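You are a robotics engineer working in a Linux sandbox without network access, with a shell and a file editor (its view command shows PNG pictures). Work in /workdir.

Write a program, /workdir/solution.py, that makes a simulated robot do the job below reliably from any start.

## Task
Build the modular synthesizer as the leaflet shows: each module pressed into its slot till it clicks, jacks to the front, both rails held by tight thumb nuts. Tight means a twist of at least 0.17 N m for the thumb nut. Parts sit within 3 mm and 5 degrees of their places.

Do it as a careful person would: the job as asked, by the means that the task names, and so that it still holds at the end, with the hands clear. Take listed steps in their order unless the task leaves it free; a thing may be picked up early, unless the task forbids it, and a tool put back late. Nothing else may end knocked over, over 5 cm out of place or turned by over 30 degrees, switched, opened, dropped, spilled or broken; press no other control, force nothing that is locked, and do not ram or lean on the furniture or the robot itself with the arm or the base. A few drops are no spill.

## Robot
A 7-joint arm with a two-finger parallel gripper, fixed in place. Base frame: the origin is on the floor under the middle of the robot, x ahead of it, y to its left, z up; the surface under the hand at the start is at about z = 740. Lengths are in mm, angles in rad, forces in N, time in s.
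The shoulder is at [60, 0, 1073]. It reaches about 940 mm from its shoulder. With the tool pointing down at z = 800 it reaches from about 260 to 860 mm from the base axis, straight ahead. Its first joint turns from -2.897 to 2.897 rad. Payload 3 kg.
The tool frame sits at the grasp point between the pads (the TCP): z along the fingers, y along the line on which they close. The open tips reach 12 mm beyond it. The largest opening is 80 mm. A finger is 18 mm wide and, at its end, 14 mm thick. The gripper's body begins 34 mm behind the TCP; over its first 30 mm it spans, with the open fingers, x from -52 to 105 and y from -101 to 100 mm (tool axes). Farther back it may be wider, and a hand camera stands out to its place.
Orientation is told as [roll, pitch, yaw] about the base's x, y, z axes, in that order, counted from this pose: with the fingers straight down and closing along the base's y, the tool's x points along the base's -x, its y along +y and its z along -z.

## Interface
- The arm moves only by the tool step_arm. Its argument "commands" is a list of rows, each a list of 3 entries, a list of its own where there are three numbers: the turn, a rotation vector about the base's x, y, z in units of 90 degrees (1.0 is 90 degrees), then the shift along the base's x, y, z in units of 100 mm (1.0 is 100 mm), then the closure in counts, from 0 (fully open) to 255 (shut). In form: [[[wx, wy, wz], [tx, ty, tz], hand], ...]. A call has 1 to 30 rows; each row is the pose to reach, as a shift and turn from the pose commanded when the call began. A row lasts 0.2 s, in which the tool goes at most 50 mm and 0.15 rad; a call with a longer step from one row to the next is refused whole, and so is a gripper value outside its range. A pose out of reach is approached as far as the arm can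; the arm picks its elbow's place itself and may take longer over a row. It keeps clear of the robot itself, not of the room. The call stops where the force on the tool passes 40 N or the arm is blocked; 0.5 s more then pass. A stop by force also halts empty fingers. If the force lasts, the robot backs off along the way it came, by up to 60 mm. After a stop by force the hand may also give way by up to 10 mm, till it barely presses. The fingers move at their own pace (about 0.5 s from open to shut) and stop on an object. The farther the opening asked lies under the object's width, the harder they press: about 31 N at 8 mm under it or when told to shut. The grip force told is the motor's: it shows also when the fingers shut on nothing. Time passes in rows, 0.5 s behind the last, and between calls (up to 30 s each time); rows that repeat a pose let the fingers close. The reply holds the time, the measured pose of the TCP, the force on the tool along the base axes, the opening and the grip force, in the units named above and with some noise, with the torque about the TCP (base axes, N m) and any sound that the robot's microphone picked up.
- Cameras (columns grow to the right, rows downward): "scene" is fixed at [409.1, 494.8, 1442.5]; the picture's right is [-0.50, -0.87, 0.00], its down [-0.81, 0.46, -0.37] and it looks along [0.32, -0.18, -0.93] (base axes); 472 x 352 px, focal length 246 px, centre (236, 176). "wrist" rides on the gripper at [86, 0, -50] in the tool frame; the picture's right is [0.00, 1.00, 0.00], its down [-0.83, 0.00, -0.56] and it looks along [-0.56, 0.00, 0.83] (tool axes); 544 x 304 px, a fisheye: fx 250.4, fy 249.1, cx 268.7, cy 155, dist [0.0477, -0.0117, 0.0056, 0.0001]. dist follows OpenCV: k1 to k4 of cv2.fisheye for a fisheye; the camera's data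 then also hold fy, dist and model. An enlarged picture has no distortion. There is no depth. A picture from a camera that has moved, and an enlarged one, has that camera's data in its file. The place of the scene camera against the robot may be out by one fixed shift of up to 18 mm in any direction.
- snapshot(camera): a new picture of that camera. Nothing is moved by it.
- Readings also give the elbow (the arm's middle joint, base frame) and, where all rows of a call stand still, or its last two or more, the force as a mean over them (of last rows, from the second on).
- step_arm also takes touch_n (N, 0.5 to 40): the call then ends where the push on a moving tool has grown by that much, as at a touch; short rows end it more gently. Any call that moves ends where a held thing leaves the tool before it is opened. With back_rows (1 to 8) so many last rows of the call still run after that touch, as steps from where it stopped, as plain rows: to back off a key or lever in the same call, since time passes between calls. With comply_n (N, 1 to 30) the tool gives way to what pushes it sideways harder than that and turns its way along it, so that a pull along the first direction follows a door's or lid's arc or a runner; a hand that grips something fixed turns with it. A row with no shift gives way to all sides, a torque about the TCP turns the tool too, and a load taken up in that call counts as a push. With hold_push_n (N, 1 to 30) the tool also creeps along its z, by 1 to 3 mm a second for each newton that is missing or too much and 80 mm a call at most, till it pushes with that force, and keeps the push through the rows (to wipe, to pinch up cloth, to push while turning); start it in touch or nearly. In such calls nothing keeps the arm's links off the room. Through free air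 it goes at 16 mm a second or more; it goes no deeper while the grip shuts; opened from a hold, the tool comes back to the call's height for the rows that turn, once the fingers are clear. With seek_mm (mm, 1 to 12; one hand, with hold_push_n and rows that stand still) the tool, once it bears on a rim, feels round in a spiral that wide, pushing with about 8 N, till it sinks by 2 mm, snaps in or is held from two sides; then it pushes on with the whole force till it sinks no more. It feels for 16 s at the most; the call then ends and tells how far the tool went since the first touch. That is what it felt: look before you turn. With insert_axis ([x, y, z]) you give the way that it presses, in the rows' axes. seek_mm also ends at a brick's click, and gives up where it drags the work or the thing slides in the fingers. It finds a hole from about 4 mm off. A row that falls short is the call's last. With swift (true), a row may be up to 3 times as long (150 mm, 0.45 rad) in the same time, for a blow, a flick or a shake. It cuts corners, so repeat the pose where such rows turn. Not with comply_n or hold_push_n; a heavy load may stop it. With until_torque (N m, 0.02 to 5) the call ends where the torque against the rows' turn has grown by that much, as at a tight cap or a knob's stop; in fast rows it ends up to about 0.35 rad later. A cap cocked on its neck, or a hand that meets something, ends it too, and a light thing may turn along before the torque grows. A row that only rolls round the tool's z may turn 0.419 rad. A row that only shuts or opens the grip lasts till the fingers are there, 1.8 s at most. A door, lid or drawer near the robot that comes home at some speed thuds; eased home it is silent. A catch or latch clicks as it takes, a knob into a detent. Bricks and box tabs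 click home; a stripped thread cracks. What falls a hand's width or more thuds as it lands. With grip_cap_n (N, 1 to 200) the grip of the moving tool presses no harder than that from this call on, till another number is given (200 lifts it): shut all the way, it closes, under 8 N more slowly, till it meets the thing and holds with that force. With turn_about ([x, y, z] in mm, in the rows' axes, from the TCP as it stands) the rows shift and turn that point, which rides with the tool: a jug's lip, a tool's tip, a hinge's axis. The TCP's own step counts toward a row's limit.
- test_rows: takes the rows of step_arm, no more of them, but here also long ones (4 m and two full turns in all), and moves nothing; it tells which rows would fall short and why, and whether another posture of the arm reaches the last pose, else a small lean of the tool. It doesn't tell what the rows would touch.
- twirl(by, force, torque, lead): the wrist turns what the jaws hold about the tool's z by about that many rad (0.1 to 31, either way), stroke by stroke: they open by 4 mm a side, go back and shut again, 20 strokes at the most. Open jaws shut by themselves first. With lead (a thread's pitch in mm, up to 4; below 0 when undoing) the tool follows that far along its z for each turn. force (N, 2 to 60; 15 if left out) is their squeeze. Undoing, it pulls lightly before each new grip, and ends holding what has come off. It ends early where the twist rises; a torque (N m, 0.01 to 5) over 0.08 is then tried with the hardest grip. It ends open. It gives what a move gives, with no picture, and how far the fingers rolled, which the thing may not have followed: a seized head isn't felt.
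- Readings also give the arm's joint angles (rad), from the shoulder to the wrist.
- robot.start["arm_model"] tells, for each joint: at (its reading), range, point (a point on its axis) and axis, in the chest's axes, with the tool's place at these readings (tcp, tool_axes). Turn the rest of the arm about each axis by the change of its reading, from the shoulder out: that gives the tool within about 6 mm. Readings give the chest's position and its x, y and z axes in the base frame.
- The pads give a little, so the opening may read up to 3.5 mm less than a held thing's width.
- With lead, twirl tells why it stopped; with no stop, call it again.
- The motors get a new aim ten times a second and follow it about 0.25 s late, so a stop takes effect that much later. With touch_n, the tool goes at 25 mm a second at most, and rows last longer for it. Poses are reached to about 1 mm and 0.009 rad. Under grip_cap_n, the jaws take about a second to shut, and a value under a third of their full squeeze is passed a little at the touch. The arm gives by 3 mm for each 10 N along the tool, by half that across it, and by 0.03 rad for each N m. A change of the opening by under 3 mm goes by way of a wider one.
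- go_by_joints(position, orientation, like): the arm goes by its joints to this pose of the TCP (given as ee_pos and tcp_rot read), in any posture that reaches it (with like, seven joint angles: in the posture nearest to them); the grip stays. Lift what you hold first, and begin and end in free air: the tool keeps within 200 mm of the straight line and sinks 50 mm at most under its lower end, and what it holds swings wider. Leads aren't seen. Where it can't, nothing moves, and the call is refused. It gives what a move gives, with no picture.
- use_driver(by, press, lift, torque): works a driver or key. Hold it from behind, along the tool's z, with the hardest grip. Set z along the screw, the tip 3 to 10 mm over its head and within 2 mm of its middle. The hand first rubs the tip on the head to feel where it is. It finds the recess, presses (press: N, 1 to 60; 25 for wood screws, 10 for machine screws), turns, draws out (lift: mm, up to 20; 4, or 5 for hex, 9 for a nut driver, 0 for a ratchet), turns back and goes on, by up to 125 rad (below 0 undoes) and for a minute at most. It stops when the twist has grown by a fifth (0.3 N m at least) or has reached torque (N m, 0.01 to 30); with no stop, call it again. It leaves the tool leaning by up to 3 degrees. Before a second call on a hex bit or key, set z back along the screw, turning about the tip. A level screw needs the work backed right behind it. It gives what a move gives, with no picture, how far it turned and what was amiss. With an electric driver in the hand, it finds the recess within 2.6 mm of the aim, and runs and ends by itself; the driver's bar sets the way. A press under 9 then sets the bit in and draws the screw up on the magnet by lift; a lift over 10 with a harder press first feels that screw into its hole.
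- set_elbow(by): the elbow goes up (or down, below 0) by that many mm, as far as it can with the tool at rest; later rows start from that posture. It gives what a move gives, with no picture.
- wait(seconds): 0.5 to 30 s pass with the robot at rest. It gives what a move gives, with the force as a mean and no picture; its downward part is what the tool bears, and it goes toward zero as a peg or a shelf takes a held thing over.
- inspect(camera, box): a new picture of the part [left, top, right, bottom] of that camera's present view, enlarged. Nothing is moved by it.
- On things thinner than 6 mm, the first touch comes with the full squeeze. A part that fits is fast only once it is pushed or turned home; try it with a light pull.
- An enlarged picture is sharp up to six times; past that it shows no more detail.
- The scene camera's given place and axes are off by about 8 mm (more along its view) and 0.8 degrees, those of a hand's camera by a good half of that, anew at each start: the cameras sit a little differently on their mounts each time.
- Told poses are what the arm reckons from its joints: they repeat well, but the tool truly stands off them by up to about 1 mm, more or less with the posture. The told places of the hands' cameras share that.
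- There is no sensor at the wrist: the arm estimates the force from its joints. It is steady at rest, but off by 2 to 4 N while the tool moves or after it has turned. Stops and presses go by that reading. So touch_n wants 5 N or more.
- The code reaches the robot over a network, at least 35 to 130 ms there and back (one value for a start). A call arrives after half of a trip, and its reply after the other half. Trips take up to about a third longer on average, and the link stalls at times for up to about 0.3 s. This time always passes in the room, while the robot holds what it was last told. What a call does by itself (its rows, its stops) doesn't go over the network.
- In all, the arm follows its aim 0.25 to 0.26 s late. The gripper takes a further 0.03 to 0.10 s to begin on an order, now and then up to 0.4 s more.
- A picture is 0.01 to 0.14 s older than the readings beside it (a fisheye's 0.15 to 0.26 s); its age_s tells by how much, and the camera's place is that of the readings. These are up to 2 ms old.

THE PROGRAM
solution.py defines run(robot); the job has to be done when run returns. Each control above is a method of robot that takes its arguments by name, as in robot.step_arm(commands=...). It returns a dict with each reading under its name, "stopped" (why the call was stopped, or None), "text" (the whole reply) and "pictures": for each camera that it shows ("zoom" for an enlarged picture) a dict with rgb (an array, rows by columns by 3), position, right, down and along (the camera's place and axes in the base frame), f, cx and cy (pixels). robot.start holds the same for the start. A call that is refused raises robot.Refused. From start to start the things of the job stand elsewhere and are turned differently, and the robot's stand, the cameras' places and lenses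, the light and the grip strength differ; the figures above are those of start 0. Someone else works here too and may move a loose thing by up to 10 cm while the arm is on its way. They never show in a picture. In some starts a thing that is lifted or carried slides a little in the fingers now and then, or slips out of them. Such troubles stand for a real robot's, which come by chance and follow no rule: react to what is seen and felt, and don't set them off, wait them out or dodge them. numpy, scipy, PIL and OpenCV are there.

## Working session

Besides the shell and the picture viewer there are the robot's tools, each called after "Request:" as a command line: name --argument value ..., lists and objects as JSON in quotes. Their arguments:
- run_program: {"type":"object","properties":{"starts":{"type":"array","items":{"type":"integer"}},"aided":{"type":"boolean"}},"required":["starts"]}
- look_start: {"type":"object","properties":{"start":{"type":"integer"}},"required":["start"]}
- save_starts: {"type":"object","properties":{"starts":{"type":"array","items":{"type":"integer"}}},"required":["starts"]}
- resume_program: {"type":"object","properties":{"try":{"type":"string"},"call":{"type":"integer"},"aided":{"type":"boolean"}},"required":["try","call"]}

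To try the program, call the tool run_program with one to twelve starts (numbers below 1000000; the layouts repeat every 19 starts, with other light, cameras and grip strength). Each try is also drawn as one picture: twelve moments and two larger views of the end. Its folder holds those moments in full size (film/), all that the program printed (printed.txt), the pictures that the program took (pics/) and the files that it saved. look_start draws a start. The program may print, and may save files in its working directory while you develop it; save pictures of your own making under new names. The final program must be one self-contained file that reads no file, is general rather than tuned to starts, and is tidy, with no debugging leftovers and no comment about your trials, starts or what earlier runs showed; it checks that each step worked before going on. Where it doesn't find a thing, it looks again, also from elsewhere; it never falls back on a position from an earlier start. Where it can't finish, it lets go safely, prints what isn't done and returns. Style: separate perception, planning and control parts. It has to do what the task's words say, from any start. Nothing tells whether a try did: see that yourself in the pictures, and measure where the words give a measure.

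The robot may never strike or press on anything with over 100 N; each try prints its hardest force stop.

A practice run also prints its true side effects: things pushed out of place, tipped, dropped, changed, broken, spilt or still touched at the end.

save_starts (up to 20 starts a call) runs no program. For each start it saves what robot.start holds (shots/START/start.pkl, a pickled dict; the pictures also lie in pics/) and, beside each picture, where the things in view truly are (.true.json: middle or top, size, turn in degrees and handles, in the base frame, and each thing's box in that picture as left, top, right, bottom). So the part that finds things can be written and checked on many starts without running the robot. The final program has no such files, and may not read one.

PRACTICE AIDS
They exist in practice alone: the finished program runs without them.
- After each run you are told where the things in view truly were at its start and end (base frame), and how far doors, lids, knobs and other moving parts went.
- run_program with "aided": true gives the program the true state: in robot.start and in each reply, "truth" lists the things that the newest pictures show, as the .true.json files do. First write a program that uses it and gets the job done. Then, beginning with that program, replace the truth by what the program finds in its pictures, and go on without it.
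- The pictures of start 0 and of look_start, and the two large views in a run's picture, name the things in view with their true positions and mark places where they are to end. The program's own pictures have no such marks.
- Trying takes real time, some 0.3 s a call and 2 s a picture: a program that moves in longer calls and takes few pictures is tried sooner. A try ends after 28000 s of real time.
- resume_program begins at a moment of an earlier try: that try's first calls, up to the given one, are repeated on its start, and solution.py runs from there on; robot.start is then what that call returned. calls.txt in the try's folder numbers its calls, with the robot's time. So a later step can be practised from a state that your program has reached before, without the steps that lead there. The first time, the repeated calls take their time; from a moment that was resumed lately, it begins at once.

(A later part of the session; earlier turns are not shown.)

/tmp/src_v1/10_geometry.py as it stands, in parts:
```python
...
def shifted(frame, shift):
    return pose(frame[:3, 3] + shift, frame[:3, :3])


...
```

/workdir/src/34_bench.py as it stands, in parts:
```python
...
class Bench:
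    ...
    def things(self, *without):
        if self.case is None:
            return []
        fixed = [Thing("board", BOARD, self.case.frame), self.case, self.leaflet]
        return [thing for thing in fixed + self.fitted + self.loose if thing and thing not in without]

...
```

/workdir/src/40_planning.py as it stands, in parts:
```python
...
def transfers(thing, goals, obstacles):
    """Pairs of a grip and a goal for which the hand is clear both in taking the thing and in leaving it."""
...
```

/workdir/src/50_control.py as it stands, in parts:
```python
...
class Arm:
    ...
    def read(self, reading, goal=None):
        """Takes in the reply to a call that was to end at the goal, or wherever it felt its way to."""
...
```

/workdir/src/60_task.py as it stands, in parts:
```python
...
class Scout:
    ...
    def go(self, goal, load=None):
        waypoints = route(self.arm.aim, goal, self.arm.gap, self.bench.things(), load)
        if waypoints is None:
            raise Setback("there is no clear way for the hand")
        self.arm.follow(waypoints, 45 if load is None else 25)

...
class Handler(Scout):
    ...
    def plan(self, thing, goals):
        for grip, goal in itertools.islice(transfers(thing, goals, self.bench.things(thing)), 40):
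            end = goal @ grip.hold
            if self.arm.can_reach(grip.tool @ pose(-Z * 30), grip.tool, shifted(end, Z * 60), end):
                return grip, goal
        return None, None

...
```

```bash
cd /workdir && cat src/34_bench.py src/40_planning.py
```

```text
FINDERS = {"rail": find_rails, "nut": find_nuts, **dict.fromkeys(LEAFLET_ORDER, find_modules)}


def refit(thing, views, others, freedom=ANY_WAY, slack=0.0):
    """The thing's pose and match in new pictures, if it has shifted by up to slack on the level."""
    starts = [thing.frame]
    if slack:
        steps = np.arange(-slack, slack + 1, 2)
        starts += likeliest(thing.shape, np.array([shifted(thing.frame, s) for s in grid(steps, steps, [0])]), views, 2)
    fits = [fit(thing.shape, start, views, others, freedom) for start in starts]
    return Thing(thing.name, thing.shape, *max(fits, key=lambda result: result[1]))


def recognise(thing, views, others, heights):
    """The thing as close pictures show it, or None if they show no such thing there."""
    freedom = LEVEL if tilt(thing.frame) < 0.01 else ANY_WAY
    seen = refit(thing, views, others, freedom, 8)
    if thing.name in MODULES:
        turned = refit(Thing(thing.name, thing.shape, seen.frame @ HALF_TURN), views, others, freedom)
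        note("turned", turned.match)  #DEV
        seen = max(seen, turned, key=lambda candidate: candidate.match)
    seen = level_if_near(seen, views, others, heights)
    note("confirm", thing.name, seen.middle, diff(seen.frame, thing.frame), seen.match, error(seen))  #DEV
    if seen.match < GOOD_MATCH or thing.name in MODULES and module_name(seen.frame, views, others) != thing.name:
        return None
    return seen


def is_still_there(thing, view, others):
    """Whether the part of the thing that a close picture shows is where it should be."""
    frame, match = fit(thing.shape, thing.frame, [view], others, (2, 2, 2, 0.02, 0.02, 0.02), (8, 4, 2), 0.02)
    note("still", diff(frame, thing.frame), match)  #DEV
    return match == 0 or match > POOR_MATCH and length(frame[:3, 3] - thing.frame[:3, 3]) < 5


def refit_in_hand(thing, view):
    """The held thing's pose, allowing for a slide and a swing between the pads."""
    shape, steps = thing.shape, np.arange(-10, 10.1, 1.0)
    swings = turn(np.outer(np.arange(-0.3, 0.31, 0.03), Y))
    moves = np.array([pose(slide, swing) for swing in swings for slide in grid(steps, [0], steps)])
    starts = [thing.frame] + likeliest(shape, view.tool @ moves @ inverse(view.tool) @ thing.frame, [view], 2)
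    fits = [fit(shape, start, [view], (), (3, 3, 3, 0.05, 0.05, 0.1), (6, 3, 1.5)) for start in starts]
    best = max(fits, key=lambda result: result[1])
    return Thing(thing.name, shape, *(best if best[1] > fits[0][1] + 0.03 else fits[0]))


class Bench:
    """What is known of the things on the table."""

    def __init__(self):
        self.case = self.leaflet = None
        self.loose, self.fitted = [], []

    @property
    def floor(self):
        return self.case.frame[2, 3]

    def things(self, *without):
        if self.case is None:
            return []
        fixed = [Thing("board", BOARD, self.case.frame), self.case, self.leaflet]
        return [thing for thing in fixed + self.fitted + self.loose if thing and thing not in without]

    def forget(self, thing):
        for group in (self.loose, self.fitted):
            if thing in group:
                group.remove(thing)

    def has_all(self, name):
        return sum(thing.name == name for thing in self.loose + self.fitted) >= KIT[name]

    def rest_heights(self, thing):
        lift = RAIL_THICKNESS / 2 if thing.shape is RAIL else 0
        return [self.floor + lift + z for z in (0, -BOARD_THICKNESS, RAIL_REST)]

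    def is_plausible(self, thing):
        """Whether the thing rests on something without being inside anything."""
        others, skin = self.things(thing), carry(thing.frame, thing.shape.solids.skin(4))
        return -3 < room_for(skin, others) < 4 and room_for(thing.middle[None], others) > 0.5

    def in_sight(self, thing, view):
        points = carry(thing.frame, thing.shape.sketch[:, :3])
        return length(thing.middle - view.eye) < 400 and view.sees(points, self.things(thing)).mean() > 0.7

    def track_case(self, views, *screens):
        """Follows the case's small shifts between its blocks."""
        if views:
            others = [*self.things(self.case), *screens]
            frame, match = fit(CASE, self.case.frame, views, others, (1, 1, 0.3, 1e-5, 1e-5, 0.004), least_seen=0.05)
            note("case", frame[:3, 3], diff(frame, self.case.frame), match)  #DEV
            if match > POOR_MATCH:
                self.case.frame = frame

    def take_stock(self, views, finders, fallen=False):
        """Forgets loose things that have left their places, and adds those that the finders see."""
        finders = list(finders)
        for thing in list(self.loose):
            showing = [view for view in views if self.in_sight(thing, view)]
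            if showing:
                seen = refit(thing, showing, self.things(thing), (3, 3, 1, 0.01, 0.01, 0.05))
                if seen.match < GOOD_MATCH or length(seen.middle - thing.middle) > 3:
                    note("gone", thing.name, thing.middle, seen.match, seen.middle)  #DEV
                    self.forget(thing)
                    finders.append(FINDERS[thing.name])
        for finder in (find_modules, find_rails, find_nuts):
            for thing in finder(views, self.floor, self.things(), fallen) if finder in finders else []:
                twins = [t for t in self.things() if t.name == thing.name and finder is find_modules]
                note("found", thing.name, thing.middle, tilt(thing.frame), thing.match, self.is_plausible(thing))  #DEV
                if self.is_plausible(thing) and all(t in self.loose and t.match < thing.match for t in twins):
                    self.loose = [t for t in self.loose if t not in twins] + [thing]


# ======================================================================== planning

DOWN = np.diag([-1.0, 1.0, -1.0])
WRIST_RANGE = (-1.8, 3.35)
PALM_SKIN = PALM.skin(7)
SURVEY_POSES = (((-90, 0, 256), 0, 0.25), ((-40, 255, 200), 0, 0.25), ((-50, 130, 176), -0.7, 0),
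                ((-30, 0, 176), 0, -0.3), ((-50, -130, 176), 0.7, 0), ((-40, -255, 200), 0, 0.25))


def hand_rotation(yaw, pitch):
    return turn(Z * yaw) @ turn(Y * pitch) @ DOWN


def hand_pose(position, yaw=0.0, lean=(0, 0)):
    return pose(position, turn([*lean, 0]) @ turn(Z * yaw) @ DOWN)


def bearing(frame):
    return np.arctan2(frame[1, 3], frame[0, 3])


def hand_numbers(tool):
    """Position, yaw and lean of the hand, the yaw counted so that the wrist can take it."""
    up = -tool[:3, 2]
    lean = unit(np.cross(Z, up)) * np.arccos(np.clip(up[2], -1, 1))
    middle = bearing(tool) + np.mean(WRIST_RANGE)
    yaw = middle + wrap(heading(turn(-lean) @ tool[:3, :3] @ DOWN) - middle)
    return np.r_[tool[:3, 3], yaw, lean[:2]]


def between(start, goal, stride, swing=0.13):
    """Evenly spaced hand poses after start up to goal."""
    first, last = hand_numbers(start), hand_numbers(goal)
    way = last - first
    count = int(np.ceil(max(length(way[:3]) / stride, (abs(way[3]) + length(way[4:])) / swing, 1e-6)))
    return [hand_pose(n[:3], n[3], n[4:]) for n in np.linspace(first, last, count + 1)[1:]]


def suits_wrist(tool):
    numbers = hand_numbers(tool)
    return WRIST_RANGE[0] < numbers[3] - bearing(tool) < WRIST_RANGE[1] and length(numbers[4:]) < 1.05


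@functools.cache
def finger_skin(gap):
    return finger_solids(gap).skin(3.5)


def hand_room(tool, gap, obstacles):
    """The hand's clearance beyond the least that it needs."""
    return min(room_for(carry(tool, finger_skin(round(gap))), obstacles) - 1.0,
               room_for(carry(tool, PALM_SKIN), obstacles) - 3.0)


def route(start, goal, gap, obstacles, load=None):
    """Waypoints of the lowest clear way up, across and down; load is a held thing's skin in the tool's frame."""
    def is_clear(tool, margin):
        return (load is None or room_for(carry(tool, load), obstacles) > margin) and hand_room(tool, gap, obstacles) > margin

    if all(is_clear(tool, 12) for tool in between(start, goal, 12, 0.1)):
        return [goal]
    for rise in np.arange(0, 200, 4):
        z = max(start[2, 3], goal[2, 3]) + rise
        over_start, over_goal = (shifted(end, Z * (z - end[2, 3])) for end in (start, goal))
        if all(is_clear(tool, 6) for tool in [over_start] + between(over_start, over_goal, 10, 0.08)):
            return [over_start, over_goal, goal]
    return None


def lookout(camera, target, distance, yaw=0.0, pitch=0.0):
    """The hand pose whose camera has the target in the part of its picture that the fingers leave free."""
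    rotation = hand_rotation(yaw, pitch)
    sight = camera[:3, 3] + distance * unit(camera[:3, 2] - 0.12 * camera[:3, 1])
    return pose(target - rotation @ sight, rotation)


def search_spots(case, near):
    """Where to look for a missing thing, and whether for a fallen one: the board first, then the table round it."""
    def nearest_first(spots):
        return sorted(carry(case.frame, spots), key=lambda spot: length(spot - near))

    board = grid((-10, -120), (265, -265, 0), [0])
    table = [*grid([-290], (0, 260, -260), [0]), *grid((-120, 80), (470, -470), [0]), *grid([130], (300, -300, 0), [0])]
    return [(spot, False) for spot in nearest_first(board)] + [(spot, True) for spot in nearest_first([*board, *table])]


@dataclass
class Seat:
    """A part's place in the case's frame; depth over it the part meets the case, and release over it is let go."""
    name: str
    frame: np.ndarray
    depth: float
    release: float


def seat_of_module(name):
    frame = pose((0, (2.5 - LEAFLET_ORDER.index(name)) * SLOT_PITCH, SLOT_FLOOR))
    return Seat(name, frame, SLOT_RIM - SLOT_FLOOR, 1.5)


def seat_of_rail(end):
    frame = pose((STUD_X * end, 0, CHEEK_TOP + RAIL_THICKNESS / 2), turn(Z * np.pi / 2))
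    return Seat("rail", frame, STUD_TOP - CHEEK_TOP, 5.5)


def seat_of_nut(end, side):
    """Where the nut rests on the start of its thread."""
    height = CHEEK_TOP + RAIL_THICKNESS + THREAD_TRAVEL
    return Seat("nut", pose((STUD_X * end, STUD_Y * side, height)), STUD_TOP - height, -4.0)


def symmetries(shape):
    """Turns that leave the shape as it is."""
    if shape is RAIL:
        return [pose(rotation=turn(axis * np.pi)) for axis in (0 * X, X, Y, Z)]
    return [pose(rotation=turn(Z * spin)) for spin in np.arange(12 if shape is NUT else 1) * np.pi / 6]


def lies_at(thing, goal):
    """Whether the thing is at the goal, in any of the ways round that are alike."""
    misses = [inverse(goal @ way) @ thing.frame for way in symmetries(thing.shape)]
    spin = 0.3 if thing.shape is NUT else 0.04
    return any(length(miss[:3, 3]) < 4 and tilt(miss) < 0.1 and abs(heading(miss)) < spin for miss in misses)


@dataclass
class Grip:
    """The hand's pose to take a thing, and its pose in the thing's frame once it has shut."""
    tool: np.ndarray
    hold: np.ndarray
    width: float
    opening: float
    cost: float


def possible_grips(thing):
    """Ways to take the thing between the pads, the plainest first."""
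    if thing.shape is RAIL:
        faces = [(turn(X * quarter * np.pi / 2), *((RAIL_THICKNESS, RAIL_WIDTH) if quarter % 2 == 0
                                                   else (RAIL_WIDTH, RAIL_THICKNESS))) for quarter in range(4)]
        holds = [(face @ turn(Z * spin), height / 2 - 6.5, width, 0) for face, height, width in faces for spin in (0, np.pi)]
    else:
        tips, width = (2.3, NUT_WIDTH) if thing.shape is NUT else (PANEL_TOP + 5, KNOB_WIDTH)
        spins = np.arange(-12, 12) * np.pi / 12
        costs = abs(wrap(spins + heading(thing.frame))) if thing.shape is NUT else abs(spins) + abs(np.sin(2 * spins))
        holds = [(turn(Z * spin), tips, width, 0.03 * cost) for spin, cost in zip(spins, costs)]
    leans = (0, 0.2, -0.2, 0.4, -0.4, 0.6, -0.6, 0.8, -0.8, 1.0, -1.0)
    rolls = (0, 0.04, -0.04, 0.15, -0.15, 0.3, -0.3) if thing.shape is RAIL else (0,)
    rises = (0, 3, 6) if tilt(thing.frame) > 0.7 and thing.shape is not RAIL else (0,)
    grips = []
    for (face, tips, width, cost), lean, roll, rise in itertools.product(holds, leans, rolls, rises):
        height = tips + FINGERTIP * np.cos(lean) + 9 * abs(np.sin(lean))
        hold = pose(face[:, 2] * height + thing.frame[2, :3] * rise, face @ turn(Y * lean) @ DOWN)
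        hold = hold @ pose(Z * 9, turn(X * roll)) @ pose(-Z * 9)
        tool = thing.frame @ hold
        if suits_wrist(tool):
            cost += lean ** 2 + 4 * roll ** 2 + 2 * (1 + tool[2, 2]) + 0.02 * rise
            grips += [Grip(tool, hold, width, width + 14, cost), Grip(tool, hold, width, width + 6, cost + 0.06)]
    return sorted(grips, key=lambda grip: grip.cost)


def transfers(thing, goals, obstacles):
    """Pairs of a grip and a goal for which the hand is clear both in taking the thing and in leaving it."""
    def is_clear(tool, gap, things):
        return all(hand_room(tool @ pose(-Z * back), gap, things) > 0 for back in (0, 8, 16, 30))

    for grip in possible_grips(thing):
        if is_clear(grip.tool, grip.opening, obstacles + [thing]):
            ends = [(abs(hand_numbers(end @ grip.hold)[3] - hand_numbers(grip.tool)[3]) + 0.2 * rank, end)
                    for rank, goal in enumerate(goals) for end in goal @ symmetries(thing.shape)
                    if suits_wrist(end @ grip.hold)]
            clear = (end for _, end in sorted(ends, key=lambda pair: pair[0])
                     if is_clear(shifted(end @ grip.hold, 3 * Z), grip.width + 5, obstacles))
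            yield from ((grip, end) for end in itertools.islice(clear, 2))


def resting_places(thing, bench):
    """Free places on the board to set the thing down and take it anew, the nearest first."""
    if thing.shape is RAIL:
        flat = [pose((x, 0, RAIL_REST + RAIL_THICKNESS / 2), turn(Z * np.pi / 2)) for x in (-150, -135, -175)]
        places = flat + [place @ pose(Z * 4, turn(X * 0.7 * side)) for place in flat for side in SIDES]
    else:
        places = [pose((x, y * side, 0), turn(Z * spin)) for x in (-120, -50, 20) for y in (215, 265, 315)
                  for side in SIDES for spin in ((0,) if thing.shape is NUT else (0, np.pi / 2, -np.pi / 2, np.pi))]
    others, skin = bench.things(thing)[1:], thing.shape.solids.skin(8)
    free = [place for place in bench.case.frame @ places if room_for(carry(place, skin), others) > 15]
    return sorted(free, key=lambda place: length(place[:3, 3] - thing.middle) + 200 * tilt(place))[:16]


def turning_range(position, obstacles):
    """The widest span of yaws, up to one stroke's worth, through which the upright hand can turn there."""
    yaws = bearing(pose(position)) + np.arange(WRIST_RANGE[0] + 0.5, WRIST_RANGE[1] - 0.5, 0.1)
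    clear = [room_for(carry(hand_pose(position, yaw), PALM_SKIN), obstacles) > 10 for yaw in yaws]
    runs = [[yaw for _, yaw in run] for is_clear, run in itertools.groupby(zip(clear, yaws), lambda pair: pair[0]) if is_clear]
    widest = max(runs, key=len, default=yaws[:1])[:32]
    return widest[0], widest[-1]
```

```bash
cd /workdir && cat src/50_control.py src/60_task.py
```

```text
# ======================================================================== control

class Setback(Exception):
    """A step went wrong in a way that looking again and trying anew may mend."""


class Arm:
    """The robot's motions, senses and wrist camera."""

    MOST_ROWS = 22

    def __init__(self, robot):
        self.robot, self.reading = robot, robot.start
        self.aim, self.opening, self.holding = self.tool, self.gap, False
        self.mount, self.sounds = np.eye(4), set()
        view = View(robot.start["pictures"]["wrist"], self.tool, self.gap, self.mount)
        self.camera = inverse(self.tool) @ view.told
        middle, half = view.size // 2, view.size.min() // 2 - 5
        self.field = [int(edge) for edge in (*(middle - half), *(middle + half))]

    @property
    def tool(self):
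        return pose(self.reading["ee_pos"], Rotation.from_euler("xyz", self.reading["tcp_rot"]).as_matrix() @ DOWN)

    @property
    def gap(self):
        return min(self.reading["finger_gap"], WIDEST_GAP)

    def row(self, shift=(0, 0, 0), rotation=(0, 0, 0), opening=None):
        closure = round(255 * (1 - (self.opening if opening is None else opening) / WIDEST_GAP))
        return [(np.array(rotation) / (np.pi / 2)).tolist(), (np.array(shift) / 100).tolist(), max(int(closure), 0)]

    def rows_to(self, tools):
        aim = self.aim
        return [self.row(tool[:3, 3] - aim[:3, 3], turn_vector(tool[:3, :3] @ aim[:3, :3].T)) for tool in tools]

    def read(self, reading, goal=None):
        """Takes in the reply to a call that was to end at the goal, or wherever it felt its way to."""
        self.reading, stopped = reading, reading["stopped"] or ""
        if "row's line" in stopped and goal is not None:
            way = unit(goal[:3, 3] - self.aim[:3, 3])
            self.aim = shifted(goal, way * (way @ (self.tool[:3, 3] - goal[:3, 3])))
        else:
            self.aim = self.tool if stopped or goal is None else goal
        for heard in re.findall(r"heard:(.*)", reading["text"]):
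            self.sounds.update(re.findall(r"\w+", heard))
        logged(reading)  #DEV
        if self.holding and (self.gap < 3 or "left the tool" in stopped):
            self.holding = False
            raise Setback("the part has slipped out of the fingers")

    def step(self, rows, goal, **options):
        self.read(self.robot.step_arm(commands=rows, **options), goal)
        if self.reading["stopped"] and "touch_n" not in options:
            raise Setback(f"the arm was {self.reading['stopped']}")

    def is_at(self, goal, within):
        miss = inverse(goal) @ self.tool
        return length(miss[:3, 3]) < within and length(turn_vector(miss[:3, :3])) < within / 100

    def follow(self, waypoints, stride=45):
        """Goes through the waypoints in free air and checks that it got there."""
        for within in (1.8, 4):
            legs = [(a, b) for a, b in zip([self.aim] + waypoints, waypoints) if not np.allclose(a, b)]
            tools = [tool for start, end in legs for tool in between(start, end, stride) + [end]]
            for first in range(0, len(tools), self.MOST_ROWS):
                batch = tools[first:first + self.MOST_ROWS]
                self.step(self.rows_to(batch), batch[-1])
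            if self.is_at(waypoints[-1], within):
                return
            if length(np.array(self.reading["contact_force"])) > 12:
                raise Setback("the hand met something on its way")
            note("RESYNC", diff(self.tool, self.aim))  #DEV
            self.aim, waypoints = self.tool, waypoints[-1:]
        raise Setback("the arm fell short of its aim")

    def feel(self, goal, force):
        """Creeps toward the goal until it is there or meets that much force."""
        stride = max(4.0, length(goal[:3, 3] - self.aim[:3, 3]) / self.MOST_ROWS)
        self.step(self.rows_to(between(self.aim, goal, stride)), goal, touch_n=force)

    def seek(self):
        """Bears down lightly and feels round until the held thing sinks."""
        self.read(self.robot.step_arm(commands=[self.row()] * 3, hold_push_n=6, seek_mm=6, insert_axis=[0, 0, -1]))

    def push(self, depth):
        """Aims that much deeper than what the hand is touching, and eases off again."""
        self.step([self.row(-Z * depth * share) for share in (0.25, 0.5, 0.75, 1, 1, 1, 1, 0.5, 0, 0)], self.aim)

    def set_fingers(self, opening, **options):
        self.opening, self.holding = opening, False
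        self.step([self.row()] * 2, self.aim, **options)

    def grasp(self, width):
        """Shuts the fingers; tells whether they hold something of about that width."""
        self.set_fingers(0, grip_cap_n=200)
        self.holding = abs(self.gap - width) < 3
        return self.holding

    def can_reach(self, *goals):
        tools = [self.aim]
        for goal in goals:
            tools += between(tools[-1], goal, 250, 0.8)
        try:
            return "fall short" not in self.robot.test_rows(commands=self.rows_to(tools[1:]))["text"]
        except self.robot.Refused:
            return False

    def look(self, wide=False):
        if wide:
            picture = self.robot.snapshot(camera="wrist")["pictures"]["wrist"]
        else:
            picture = self.robot.inspect(camera="wrist", box=self.field)["pictures"]["zoom"]
        keep(picture, self)  #DEV
        return View(picture, self.tool, self.gap, self.mount)

    def stroke(self, angle, sink):
        """Shuts the fingers, turns clockwise while sinking, opens them and turns back."""
        shares = np.linspace(0, 1, int(np.ceil(angle / 0.35)) + 1)
        rows = [self.row(-Z * sink * share, -Z * angle * share, 0) for share in [*shares, 1]]
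        rows += [self.row(-Z * sink, -Z * angle * share) for share in shares[::-1]]
        self.step(rows, shifted(self.aim, -Z * sink), grip_cap_n=NUT_GRIP)

    def twist(self, torque):
        """Turns what is between the fingers clockwise; tells whether the twist rose to the torque."""
        self.read(self.robot.twirl(by=1.0, force=NUT_GRIP, torque=torque, lead=THREAD_PITCH))
        self.opening = self.gap
        return "rose to the torque" in self.reading["text"]


# ======================================================================== the job

class Scout:
    """Moves the hand about the bench and finds things with its camera."""

    def __init__(self, robot):
        self.arm, self.bench = Arm(robot), Bench()
        self.lost_at = None

    def go(self, goal, load=None):
        waypoints = route(self.arm.aim, goal, self.arm.gap, self.bench.things(), load)
        if waypoints is None:
            raise Setback("there is no clear way for the hand")
        self.arm.follow(waypoints, 45 if load is None else 25)

    def look_from(self, tools):
        """A picture from the first of the poses that is clear and in reach, as a list of one or none."""
        for tool in tools:
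            if suits_wrist(tool) and hand_room(tool, self.arm.gap, self.bench.things()) > 12 and self.arm.can_reach(tool):
                self.go(tool)
                return [self.arm.look()]
        return []

    def look_at(self, target, distance, angles):
        """Pictures of the target at these yaws and pitches, or as near to them as the arm gets."""
        if self.arm.opening < WIDEST_GAP:
            self.go(shifted(self.arm.aim, Z * max(0, self.bench.floor + 110 - self.arm.aim[2, 3])))
            self.arm.set_fingers(WIDEST_GAP)
        views = []
        for yaw, pitch in angles:
            views += self.look_from(lookout(self.arm.camera, target, distance + back, yaw, pitch - ease)
                                    for ease in (0, 0.15, 0.3, 0.5) for back in (0, 40, 80))
        return views

    def survey(self):
        """Finds the case, calibrates the camera on the scene and takes stock of the parts."""
        arm, bench = self.arm, self.bench
        arm.set_fingers(WIDEST_GAP)
        for x, y in itertools.product((540, 400, 660), (80, -220, 380)):
            arm.follow([hand_pose((x, y, TABLE_HEIGHT + 320), lean=(0, 0.2))])
            case = find_case(arm.look(wide=True))
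            if case and case.match > GOOD_MATCH:
                break
        else:
            raise Setback("the case is not to be seen")
        views = []
        for position, yaw, pitch in SURVEY_POSES:
            views += self.look_from(case.frame @ pose(position - X * back, hand_rotation(yaw, pitch - back / 300))
                                    for back in (0, 25, 50, 90))
        mount, points = calibrate(views)
        if mount is None:
            raise Setback("too little is in view to calibrate the camera")
        arm.mount = mount
        case = refit(case, views, (), UPRIGHT, 10)
        case.frame, case.match = fit(CASE, case.frame, views, (), UPRIGHT, (8, 4, 2, 1))
        note("survey", diff(mount, np.eye(4)), diff(case.frame, np.eye(4)), case.match)  #DEV
        if case.match < GOOD_MATCH:
            raise Setback("the case is not where it seemed to be")
        bench.case, bench.leaflet = case, find_leaflet(points, case)
        for view in (views[1], views[-1], views[0]):
            bench.take_stock([view], FINDERS.values())

    def confirm(self, thing):
        """Looks closely at a loose thing and updates its pose; tells whether it is there."""
        bench, flat = self.bench, tilt(thing.frame) < 0.01
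        if thing.shape is RAIL:
            yaw = wrap(heading(thing.frame) + np.pi / 2, np.pi)
            angles = [(yaw, 0.3), (yaw + 0.8, 0), (yaw - 0.8, 0)]
            views = self.look_at(thing.middle + 45 * X * flat, 300, angles[:1] if flat else angles)
        else:
            angles = [(0, 0.1), (0.9, 0), (-0.9, 0), (0, 0.5)]
            views = self.look_at(thing.middle, 185, angles[:1] if flat else angles)
        if not any(bench.in_sight(thing, view) for view in views):
            views += self.look_at(thing.middle, 220, [(0, 0.6), (1.5, 0.2), (-1.3, 0.2)])
        seen = views and recognise(thing, views, bench.things(thing), bench.rest_heights(thing))
        if not seen:
            return False
        thing.frame, thing.match = seen.frame, seen.match
        bench.take_stock(views, [])
        if thing.shape is RAIL:
            bench.track_case(views)
        return thing in bench.loose

    def search(self, name, spot, fallen):
        """Looks round a spot for things of that name; tells whether all of them are accounted for."""
        if not self.bench.has_all(name):
            angles = [(0, 0.4), (1.2, 0.15), (0, -0.05), (-1.1, 0.15)]
            views = self.look_at(np.r_[spot[:2], self.bench.floor + 20], 290, angles if fallen else angles[:1])
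            if len(views) > fallen:
                self.bench.take_stock(views, [FINDERS[name]], fallen)
        return self.bench.has_all(name)

    def find(self, name, near):
        """A loose thing of that name, freshly seen; one that was lost comes first."""
        bench, phantoms = self.bench, []
        spots = search_spots(bench.case, near if self.lost_at is None else self.lost_at)
        while True:
            if self.lost_at is not None:
                near, self.lost_at = self.lost_at, None
                if not self.search(name, near, False):
                    self.search(name, near, True)
            bench.loose = [t for t in bench.loose if sum(length(t.middle - place) < 8 for place in phantoms) < 2]
            known = [thing for thing in bench.loose if thing.name == name]
            if known and len(phantoms) < 8:
                thing = min(known, key=lambda t: length(t.middle - near) - 3 * t.middle[2])
                if self.confirm(thing):
                    return thing
                bench.forget(thing)
                phantoms.append(thing.middle)
                self.lost_at = thing.middle
            elif spots:
                self.search(name, *spots.pop(0))
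            else:
                raise Setback(f"no {name} is to be seen")


class Handler(Scout):
    """Takes things up, carries them and leaves them in their seats."""

    def __init__(self, robot):
        super().__init__(robot)
        self.held = self.hold = None

    def plan(self, thing, goals):
        for grip, goal in itertools.islice(transfers(thing, goals, self.bench.things(thing)), 40):
            end = goal @ grip.hold
            if self.arm.can_reach(grip.tool @ pose(-Z * 30), grip.tool, shifted(end, Z * 60), end):
                return grip, goal
        return None, None

    def take(self, thing, grip):
        arm, bench = self.arm, self.bench
        note("take", thing.name, hand_numbers(grip.tool), grip.opening, grip.cost)  #DEV
        arm.set_fingers(grip.opening)
        self.go(grip.tool @ pose(-Z * 30))
        bench.forget(thing)
        self.lost_at = thing.middle
        if not is_still_there(thing, arm.look(), bench.things()):
            raise Setback(f"the {thing.name} has been moved")
        arm.feel(grip.tool, 9)
        if not arm.is_at(grip.tool, 3):
            raise Setback(f"the fingers met something beside the {thing.name}")
        hold = inverse(thing.frame) @ arm.tool @ pose(-Y * (inverse(grip.tool) @ arm.tool)[1, 3])
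        if not arm.grasp(grip.width):
            raise Setback(f"the {thing.name} does not sit right between the fingers")
        self.held, self.hold = thing, pose(hold[:3, 3], grip.hold[:3, :3])

    def carry_over(self, goal, height):
        """Brings the held thing over the goal and sees how it sits in the fingers; gives that picture."""
        self.go(shifted(goal @ self.hold, Z * height), carry(inverse(self.hold), self.held.shape.solids.skin(4)))
        if self.held.shape is RAIL:
            return []
        view = self.arm.look()
        seen = refit_in_hand(self.in_hand(), view)
        note("held", seen.name, diff(seen.frame, self.in_hand().frame), seen.match, error(seen))  #DEV
        if seen.match > POOR_MATCH:
            self.hold = inverse(seen.frame) @ view.tool
        return [view]

    def in_hand(self):
        return Thing(self.held.name, self.held.shape, self.arm.tool @ inverse(self.hold))

    def height_over(self, goal):
        return self.in_hand().frame[2, 3] - goal[2, 3]

    def let_go(self, play):
        self.held.frame = self.in_hand().frame
        self.bench.loose.append(self.held)
        self.held = self.lost_at = None
        self.arm.set_fingers(self.arm.gap + play)
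        self.arm.follow([self.arm.aim @ pose(-Z * 26)], 12)

    def set_down(self, goal):
        thing = self.held
        self.carry_over(goal, 15)
        self.arm.feel(shifted(goal @ self.hold, Z * 0.5), 7)
        self.let_go(8)
        thing.frame = goal

    def insert(self, seat, way_round):
        """Lowers the held thing into its seat, feeling round where it catches, and lets it go."""
        arm, bench = self.arm, self.bench
        for _ in range(3):
            views = self.carry_over(bench.case.frame @ way_round, seat.depth + 9)
            bench.track_case(views, self.in_hand())
            goal = bench.case.frame @ way_round
            arm.feel(shifted(goal @ self.hold, Z * (seat.depth + 5)), 7)
            arm.feel(shifted(goal @ self.hold, Z * seat.release), 7)
            home = max(seat.release, 0) + 2.5
            for _ in range(2):
                if self.height_over(goal) > home:
                    note("SEEK", self.height_over(goal))  #DEV
                    arm.seek()
            height = self.height_over(goal)
            if height <= home:
                if height < seat.release - 2:
                    arm.feel(shifted(arm.tool, Z * (seat.release - height)), 15)
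                return self.let_go(5)
            arm.feel(shifted(arm.tool, Z * (seat.depth + 18 - height)), 20)
        raise Setback(f"the {seat.name} does not go into its place")

    def bring(self, seat):
        """Gets a loose thing into the seat, setting it down between whiles if it lies awkwardly."""
        for _ in range(4):
            goal = self.bench.case.frame @ seat.frame
            thing = self.find(seat.name, goal[:3, 3])
            if lies_at(thing, goal):
                return thing
            grip, goal = self.plan(thing, [self.bench.case.frame @ seat.frame])
            if grip:
                self.take(thing, grip)
                self.insert(seat, inverse(self.bench.case.frame) @ goal)
                return thing
            grip, goal = self.plan(thing, resting_places(thing, self.bench))
            if grip is None:
                self.bench.forget(thing)
                self.lost_at = thing.middle
                break
            self.take(thing, grip)
            self.set_down(goal)
        raise Setback(f"the hand cannot get at the {seat.name}")

    def put_back(self):
        """Sets the held thing down on a free place, or else where it was taken."""
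        arm, thing = self.arm, self.held
        places = [place @ way for place in resting_places(thing, self.bench) for way in symmetries(thing.shape)]
        clear = (place for place in places if suits_wrist(place @ self.hold)
                 and hand_room(place @ self.hold, arm.gap + 8, self.bench.things()) > -1
                 and arm.can_reach(place @ self.hold))
        self.set_down(next(clear, thing.frame))

    def withdraw(self):
        """Sets down what is held and brings the empty hand up into free air."""
        arm = self.arm
        if self.held and arm.holding:
            with contextlib.suppress(Setback):
                self.put_back()
        if self.held:
            self.held, self.lost_at = None, arm.tool[:3, 3]
        with contextlib.suppress(Setback):
            if arm.holding:
                arm.feel(shifted(arm.aim, Z * (self.bench.floor - arm.aim[2, 3])), 7)
        with contextlib.suppress(Setback):
            if arm.opening == 0:
                arm.set_fingers(arm.gap + 6)
            out = arm.tool @ pose(-Z * 20)
            arm.follow([out, shifted(out, Z * max(0, self.bench.floor + 170 - out[2, 3]))], 20)


class Assembler(Handler):
    """Builds the synthesizer step by step, checking each step and mending what goes wrong."""

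    TRIES_PER_STEP = 9

    def count_as_fitted(self, thing, seat, views):
        """Checks that the pictures show the thing in its seat."""
        bench = self.bench
        goal = bench.case.frame @ seat.frame
        bench.forget(thing)
        seen = views and refit(Thing(thing.name, thing.shape, goal), views, bench.things(), NEARBY)
        note("sits", thing.name, diff(seen.frame, goal), seen.match, error(seen))  #DEV
        if not seen or seen.match < POOR_MATCH or not lies_at(seen, goal):
            self.lost_at = goal[:3, 3]
            raise Setback(f"the {thing.name} does not lie in its place")
        bench.fitted.append(thing)

    def press(self, name):
        """Presses on a module's knob with shut fingers; gives how far it then stands over its seat."""
        arm, case = self.arm, self.bench.case
        knob = case.frame @ seat_of_module(name).frame @ pose(Z * (KNOB_TOP + FINGERTIP), DOWN)
        self.go(shifted(knob, Z * 12))
        if arm.opening:
            arm.set_fingers(0)
        arm.feel(shifted(knob, -Z * 6), 6)
        arm.push(5)
        height = arm.tool[2, 3] - knob[2, 3]
        note("pressed", name, height)  #DEV
        arm.follow([shifted(knob, Z * 30)], 15)
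        return height

    def press_again(self):
        """Presses all fitted modules home, as one was heard to pop out of its catch."""
        self.arm.sounds.clear()
        for thing in self.bench.fitted:
            if thing.name in MODULES:
                self.press(thing.name)
        if "pop" in self.arm.sounds:
            raise Setback("a module has come loose again")

    def fit_module(self, name):
        seat = seat_of_module(name)
        self.arm.sounds -= CLICKS
        module = self.bring(seat)
        if self.press(name) > 3.5 or not self.arm.sounds & CLICKS:
            raise Setback(f"the {name} has not clicked home")
        module.frame = self.bench.case.frame @ seat.frame
        views = self.look_at(module.middle, 180, [(heading(module.frame), 0)])
        self.count_as_fitted(module, seat, views)
        self.bench.track_case(views)

    def fit_rail(self, end):
        seat = seat_of_rail(end)
        rail = self.bring(seat)
        rail.frame = self.bench.case.frame @ seat.frame
        views = self.look_at(rail.middle, 290, [(heading(self.bench.case.frame), 0.1)])
        self.count_as_fitted(rail, seat, views)
        self.bench.track_case(views)

    def fit_nut(self, end, side):
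        seat = seat_of_nut(end, side)
        nut = self.bring(seat)
        nut.frame = pose(nut.frame[:3, 3])
        self.count_as_fitted(nut, seat, [self.arm.look()])

    def thread_left(self, nut, start):
        """How far the nut, seen from above, has yet to go down its stud."""
        view, others = self.arm.look(), self.bench.things(nut)
        fits = [fit(NUT, pose(start - Z * down), [view], others, NEARBY) for down in (0, 2, 4, 6)]
        frame, match = max(fits, key=lambda result: result[1])
        note("nut", frame[:3, 3] - start + Z * THREAD_TRAVEL, match, error(Thing("nut", NUT, frame)))  #DEV
        if match < POOR_MATCH:
            raise Setback("the nut is not on its stud")
        return frame[2, 3] - start[2] + THREAD_TRAVEL

    def tighten_nut(self, end, side):
        arm, bench = self.arm, self.bench
        stud = (bench.case.frame @ seat_of_nut(end, side).frame)[:3, 3]
        nut = min(bench.fitted, key=lambda thing: length(thing.frame[:3, 3] - stud))
        start, opening = nut.frame[:3, 3], NUT_WIDTH + 9
        lowest = start + Z * (FINGERTIP + 4 - THREAD_TRAVEL)
        low, high = turning_range(lowest, bench.things(nut))
        lead, above = THREAD_PITCH * (high - low) / (2 * np.pi), hand_pose(lowest + Z * 24, high)
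        self.go(above)
        left = self.thread_left(nut, start)
        for _ in range(3):
            arm.set_fingers(opening)
            height = np.clip(left - 2, 0, THREAD_TRAVEL - 2)
            arm.feel(hand_pose(lowest + Z * height, high), 9)
            if arm.tool[2, 3] > lowest[2] + height + 2.5:
                raise Setback("the fingers met something beside the nut")
            for number in range(int(np.ceil((np.clip(left + 1, 0, THREAD_TRAVEL) + 0.3) / lead))):
                arm.stroke(high - low, np.clip(height - number * lead, 0, lead))
            probe(arm, nut)  #DEV
            tight = arm.twist(TIGHT_TORQUE)
            arm.follow([shifted(arm.aim, Z * 24), above], 12)
            left = self.thread_left(nut, start)
            if tight and left < THREAD_TRAVEL / 2:
                return
        raise Setback("the nut does not get tight")

    def steps(self):
        yield "finding the kit", self.survey
        for name in LEAFLET_ORDER:
            yield f"{name} module", functools.partial(self.fit_module, name)
        ends, sides = {1: "back", -1: "front"}, {1: "left", -1: "right"}
        for end in ends:
            yield f"{ends[end]} rail", functools.partial(self.fit_rail, end)
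        for side, end in itertools.product(sides, ends):
            yield f"{ends[end]} {sides[side]} nut", functools.partial(self.fit_nut, end, side)
            yield f"tightening the {ends[end]} {sides[side]} nut", functools.partial(self.tighten_nut, end, side)

    def attempt(self, title, step):
        for _ in range(self.TRIES_PER_STEP):
            note("=====", title)  #DEV
            try:
                step()
                return True
            except (Setback, self.arm.robot.Refused) as trouble:
                print(f"{title}: {trouble}")
                note("SETBACK", trouble)  #DEV
                if self.bench.case:
                    self.withdraw()
        return False

    def complete(self, title, step):
        """Does a step and presses home the modules that came loose in it; tells whether both worked."""
        return self.attempt(title, step) and ("pop" not in self.arm.sounds or self.attempt(title, self.press_again))


def run(robot):
    robot = spy(robot)  #DEV
    assembler = Assembler(robot)
    steps = list(assembler.steps())
    steps = resume(assembler, steps)  #DEV
    while steps and assembler.complete(*steps[0]):
        steps.pop(0)
        checkpoint(assembler, steps)  #DEV
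    if assembler.bench.case:
        assembler.withdraw()
    print("Not done: " + ", ".join(title for title, _ in steps) if steps else "The synthesizer is built.")
```

```bash
cd /workdir && cat dev/build.py dev/hooks.py dev/t6.py dev/env.py
```

```text
# build.py [final] [stop=N] [probe=1] [state=runs/x/vNNN.pkl] [extra=file]
import sys,glob,pickle
o=dict(a.split('=') for a in sys.argv[1:] if '=' in a)
s=''.join(open(f).read() for f in sorted(glob.glob('/workdir/src/*.py')))
if 'final' in sys.argv: s=''.join(l for l in s.splitlines(True) if '#DEV' not in l)
else:
    st=pickle.load(open(o['state'],'rb'))['state'] if 'state' in o else None
    s+=open('/workdir/dev/hooks.py').read()+f"STOP_AT={o.get('stop',0)}\nPROBE={o.get('probe',0)}\nSTATE={st!r}\n"
    if st: s+=f"_S['calls']={int(o['state'].split('/v')[-1][:-4])}\n"; s=s.replace('robot.start["pictures"]["wrist"]','robot.snapshot(camera="wrist")["pictures"]["wrist"]').replace('self.robot, self.reading = robot, robot.start','self.robot, self.reading = robot, robot.wait(seconds=0.5)')
    if 'extra' in o: s+=open(o['extra']).read()
compile(s,'solution.py','exec'); open('/workdir/solution.py','w').write(s); print(len(s.splitlines()),'lines')


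# ---- development hooks
import pickle,os,time
np.set_printoptions(suppress=True,precision=2,linewidth=200)
_S=dict(calls=0,truth=[],t=0)
def diff(a,b): return np.r_[a[:3,3]-b[:3,3],np.degrees(turn_vector(a[:3,:3]@b[:3,:3].T))]
def note(*a):
    with open('log.txt','a') as f: print(_S['calls'],'t%.0f'%_S['t'],*[round(float(x),2) if isinstance(x,(float,np.floating)) else x for x in a],file=f)
def logged(r):
    _S['t']=r['time_s']
    extra=[l for l in r['text'].split('\n') if l.split(':')[0] not in('time_s','ee_pos','tcp_rot','contact_force','ft_torque','finger_gap','grasp_force','joint angles','elbow','chest position','chest axes','pictures','mean force',"joints allow a turn about the tool's z of")]
    note('   .',r['ee_pos'],r['tcp_rot'],'F',r.get('mean force',r['contact_force']),'Tz',r['ft_torque'][2],'g',r['finger_gap'],r['grasp_force'],*extra)
def _true(t):
    key={'nut':'thumb','rail':'clamp'}.get(t.name,t.name)
    return min([x for x in _S['truth'] if x['name'].startswith(key)],key=lambda x:length(t.middle-x['centre']),default=None)
def error(t):
    x=_true(t)
    return '' if x is None else f"| err {t.middle-x['centre']} yaw {x['yaw']} tilt {x['tilt']}"
def keep(picture,arm):
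    p=dict(picture); p.pop('rgb')
    pickle.dump(dict(pic=p,tool=arm.tool,gap=arm.gap,mount=arm.mount,truth=_S['truth'],state=_state(_S['A'])),open('v%03d.pkl'%_S['calls'],'wb'))
def probe(arm,nut):
    if _S['truth'] and os.path.exists('/workdir/dev/PROBE') or _S['truth'] and PROBE:
        arm.robot.snapshot(camera='wrist'); note('probe',error(nut))
class spy:
    def __init__(s,r): s.r=r; s.start=r.start; s.Refused=r.Refused
    def __getattr__(s,n):
        def f(**k):
            _S['calls']+=1; r=getattr(s.r,n)(**k)
            if r.get('pictures'): _S['truth']=r.get('truth',[])
            if n=='test_rows' and 'short' in r['text']: note('   unreachable',r['text'][:150])
            return r
        return f
def _state(A):
    b=A.bench; L=lambda ts:[(t.name,t.frame.round(5).tolist(),float(t.match)) for t in ts if t]
    return dict(mount=A.arm.mount.round(6).tolist(),case=L([b.case]),leaflet=L([b.leaflet]),loose=L(b.loose),fitted=L(b.fitted),left=_S.get('left'),last=None if A.last_seen is None else list(map(float,A.last_seen)))
def bench_from(st):
    b=Bench(); SH=dict(MODULES,rail=RAIL,nut=NUT,case=CASE,leaflet=LEAFLET); L=lambda k:[Thing(n,SH[n],np.array(f),m) for n,f,m in st[k]]
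    b.case=(L('case')+[None])[0]; b.leaflet=(L('leaflet')+[None])[0]; b.loose=L('loose'); b.fitted=L('fitted'); return b
def checkpoint(A,steps):
    _S['left']=len(steps)
    if STOP_AT and len(steps)<=STOP_AT: steps.clear()
def resume(A,steps):
    _S['A']=A; _S['left']=len(steps)
    if STATE:
        A.bench=bench_from(STATE); A.arm.mount=np.array(STATE['mount']); A.last_seen=STATE['last'] and np.array(STATE['last']); _S['left']=STATE['left']
        return steps[len(steps)-STATE['left']:]
    return steps
exec(open('/workdir/dev/env.py').read())
h=open('/workdir/dev/hooks.py').read(); exec(h[h.index('def bench_from'):h.index('def checkpoint')])
def note(*a): print(*a)
st=pickle.load(open('/workdir/runs/016_start27/v427.pkl','rb'))['state']; b=bench_from(st)
for rail in [t for t in b.loose if t.name=='rail']:
  for end in (1,-1):
    for g,goal in itertools.islice(transfers(rail,[b.case.frame@seat_of_rail(end).frame],b.things(rail)),2):
        print(rail.middle,end,hand_numbers(g.tool),g.opening,round(g.cost,2),hand_numbers(goal@g.hold))
rail=[t for t in b.loose if t.name=='rail' and t.middle[0]>590][0]
for g in possible_grips(rail)[:14]:
    print(hand_numbers(g.tool),g.opening,[(t.name,round(hand_room(g.tool,g.opening,[t]),1)) for t in b.things() if hand_room(g.tool,g.opening,[t])<1])
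import glob
for f in sorted(glob.glob('/workdir/src/*.py'))+['/workdir/dev/common.py']: exec(compile(open(f).read(),f,'exec'))
REF=pickle.load(open('/workdir/dev/refined.pkl','rb'))[1]
```

```bash
cd /workdir && python3 - <<'E'
import re
p='src/40_planning.py'; s=open(p).read()
s=s.replace('''def transfers(thing, goals, obstacles):
    """Pairs of a grip and a goal for which the hand is clear both in taking the thing and in leaving it."""''','''def transfers(thing, goals, obstacles, release):
    """Pairs of a grip and a goal for which the hand is clear both in taking the thing and in letting it go."""''')
s=s.replace("shifted(end @ grip.hold, 3 * Z), grip.width + 5","shifted(end @ grip.hold, Z * max(release + 1, 3)), grip.width + 5")
open(p,'w').write(s)
p='src/60_task.py'; s=open(p).read()
s=s.replace("def plan(self, thing, goals):","def plan(self, thing, goals, release=0.0):").replace("transfers(thing, goals, self.bench.things(thing)), 40)","transfers(thing, goals, self.bench.things(thing), release), 40)")
s=s.replace("self.plan(thing, [self.bench.case.frame @ seat.frame])","self.plan(thing, [self.bench.case.frame @ seat.frame], seat.release)")
open(p,'w').write(s)
p='dev/hooks.py'; s=open(p).read().replace('last_seen','lost_at'); open(p,'w').write(s)
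p='dev/t6.py'; s=open(p).read().replace('b.things(rail)),2)','b.things(rail),5.5),2)'); open(p,'w').write(s)
E
python3 dev/t6.py
```

```text
[558.19 -39.44 765.32] 1 [558.19 -39.44 774.82   1.57   0.    -0.  ] 30.0 0.0 [797.55 -38.92 818.6    1.57   0.    -0.  ]
[558.19 -39.44 765.32] 1 [558.19 -39.44 774.82   1.57   0.    -0.  ] 30.0 0.0 [797.55 -38.92 818.6   -1.57   0.    -0.  ]
[558.19 -39.44 765.32] -1 [558.19 -39.44 774.82   1.57   0.    -0.  ] 30.0 0.0 [665.55 -38.67 818.6    1.57   0.    -0.  ]
[558.19 -39.44 765.32] -1 [558.19 -39.44 774.82   1.57   0.    -0.  ] 30.0 0.0 [665.55 -38.67 818.6   -1.57   0.    -0.  ]
[606.45 -39.59 765.25] 1 [606.45 -39.59 774.75   1.57   0.    -0.  ] 30.0 0.0 [797.55 -38.92 818.6    1.57   0.    -0.  ]
[606.45 -39.59 765.25] 1 [606.45 -39.59 774.75   1.57   0.    -0.  ] 30.0 0.0 [797.55 -38.92 818.6   -1.57   0.    -0.  ]
[606.45 -39.59 765.25] -1 [606.45 -39.59 774.75   1.57   0.    -0.  ] 30.0 0.0 [665.55 -38.67 818.6    1.57   0.    -0.  ]
[606.45 -39.59 765.25] -1 [606.45 -39.59 774.75   1.57   0.    -0.  ] 30.0 0.0 [665.55 -38.67 818.6   -1.57   0.    -0.  ]
[606.45 -39.59 774.75   1.57   0.    -0.  ] 30.0 [('filter', np.float64(0.2)), ('envelope', np.float64(0.3))]
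[606.45 -39.59 774.75  -1.57   0.    -0.  ] 30.0 [('filter', np.float64(0.2)), ('envelope', np.float64(0.3))]
[606.09 -39.59 774.75   1.57  -0.    -0.04] 30.0 []
[606.81 -39.59 774.75   1.57   0.     0.04] 30.0 [('filter', np.float64(-2.9)), ('envelope', np.float64(-2.8))]
[606.81 -39.59 774.75  -1.57   0.     0.04] 30.0 [('filter', np.float64(-2.9)), ('envelope', np.float64(-2.8))]
[606.09 -39.59 774.75  -1.57  -0.    -0.04] 30.0 []
[606.45 -39.59 774.75   1.57   0.    -0.  ] 22.0 [('filter', np.float64(0.2)), ('envelope', np.float64(0.3))]
[606.45 -39.59 774.75  -1.57   0.    -0.  ] 22.0 [('filter', np.float64(0.2)), ('envelope', np.float64(0.3))]
[606.09 -39.59 774.75   1.57  -0.    -0.04] 22.0 []
[606.81 -39.59 774.75   1.57   0.     0.04] 22.0 [('filter', np.float64(-2.9)), ('envelope', np.float64(-2.8))]
[606.81 -39.59 774.75  -1.57   0.     0.04] 22.0 [('filter', np.float64(-2.9)), ('envelope', np.float64(-2.8))]
[606.09 -39.59 774.75  -1.57  -0.    -0.04] 22.0 []
[606.45 -39.59 776.3    1.57  -0.2    0.  ] 30.0 [('filter', np.float64(-3.4))]
[606.45 -39.59 776.3    1.57   0.2   -0.  ] 30.0 [('envelope', np.float64(-3.3))]
```

```bash
cd /workdir && python3 dev/build.py probe=1
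```

```text
1626 lines
```

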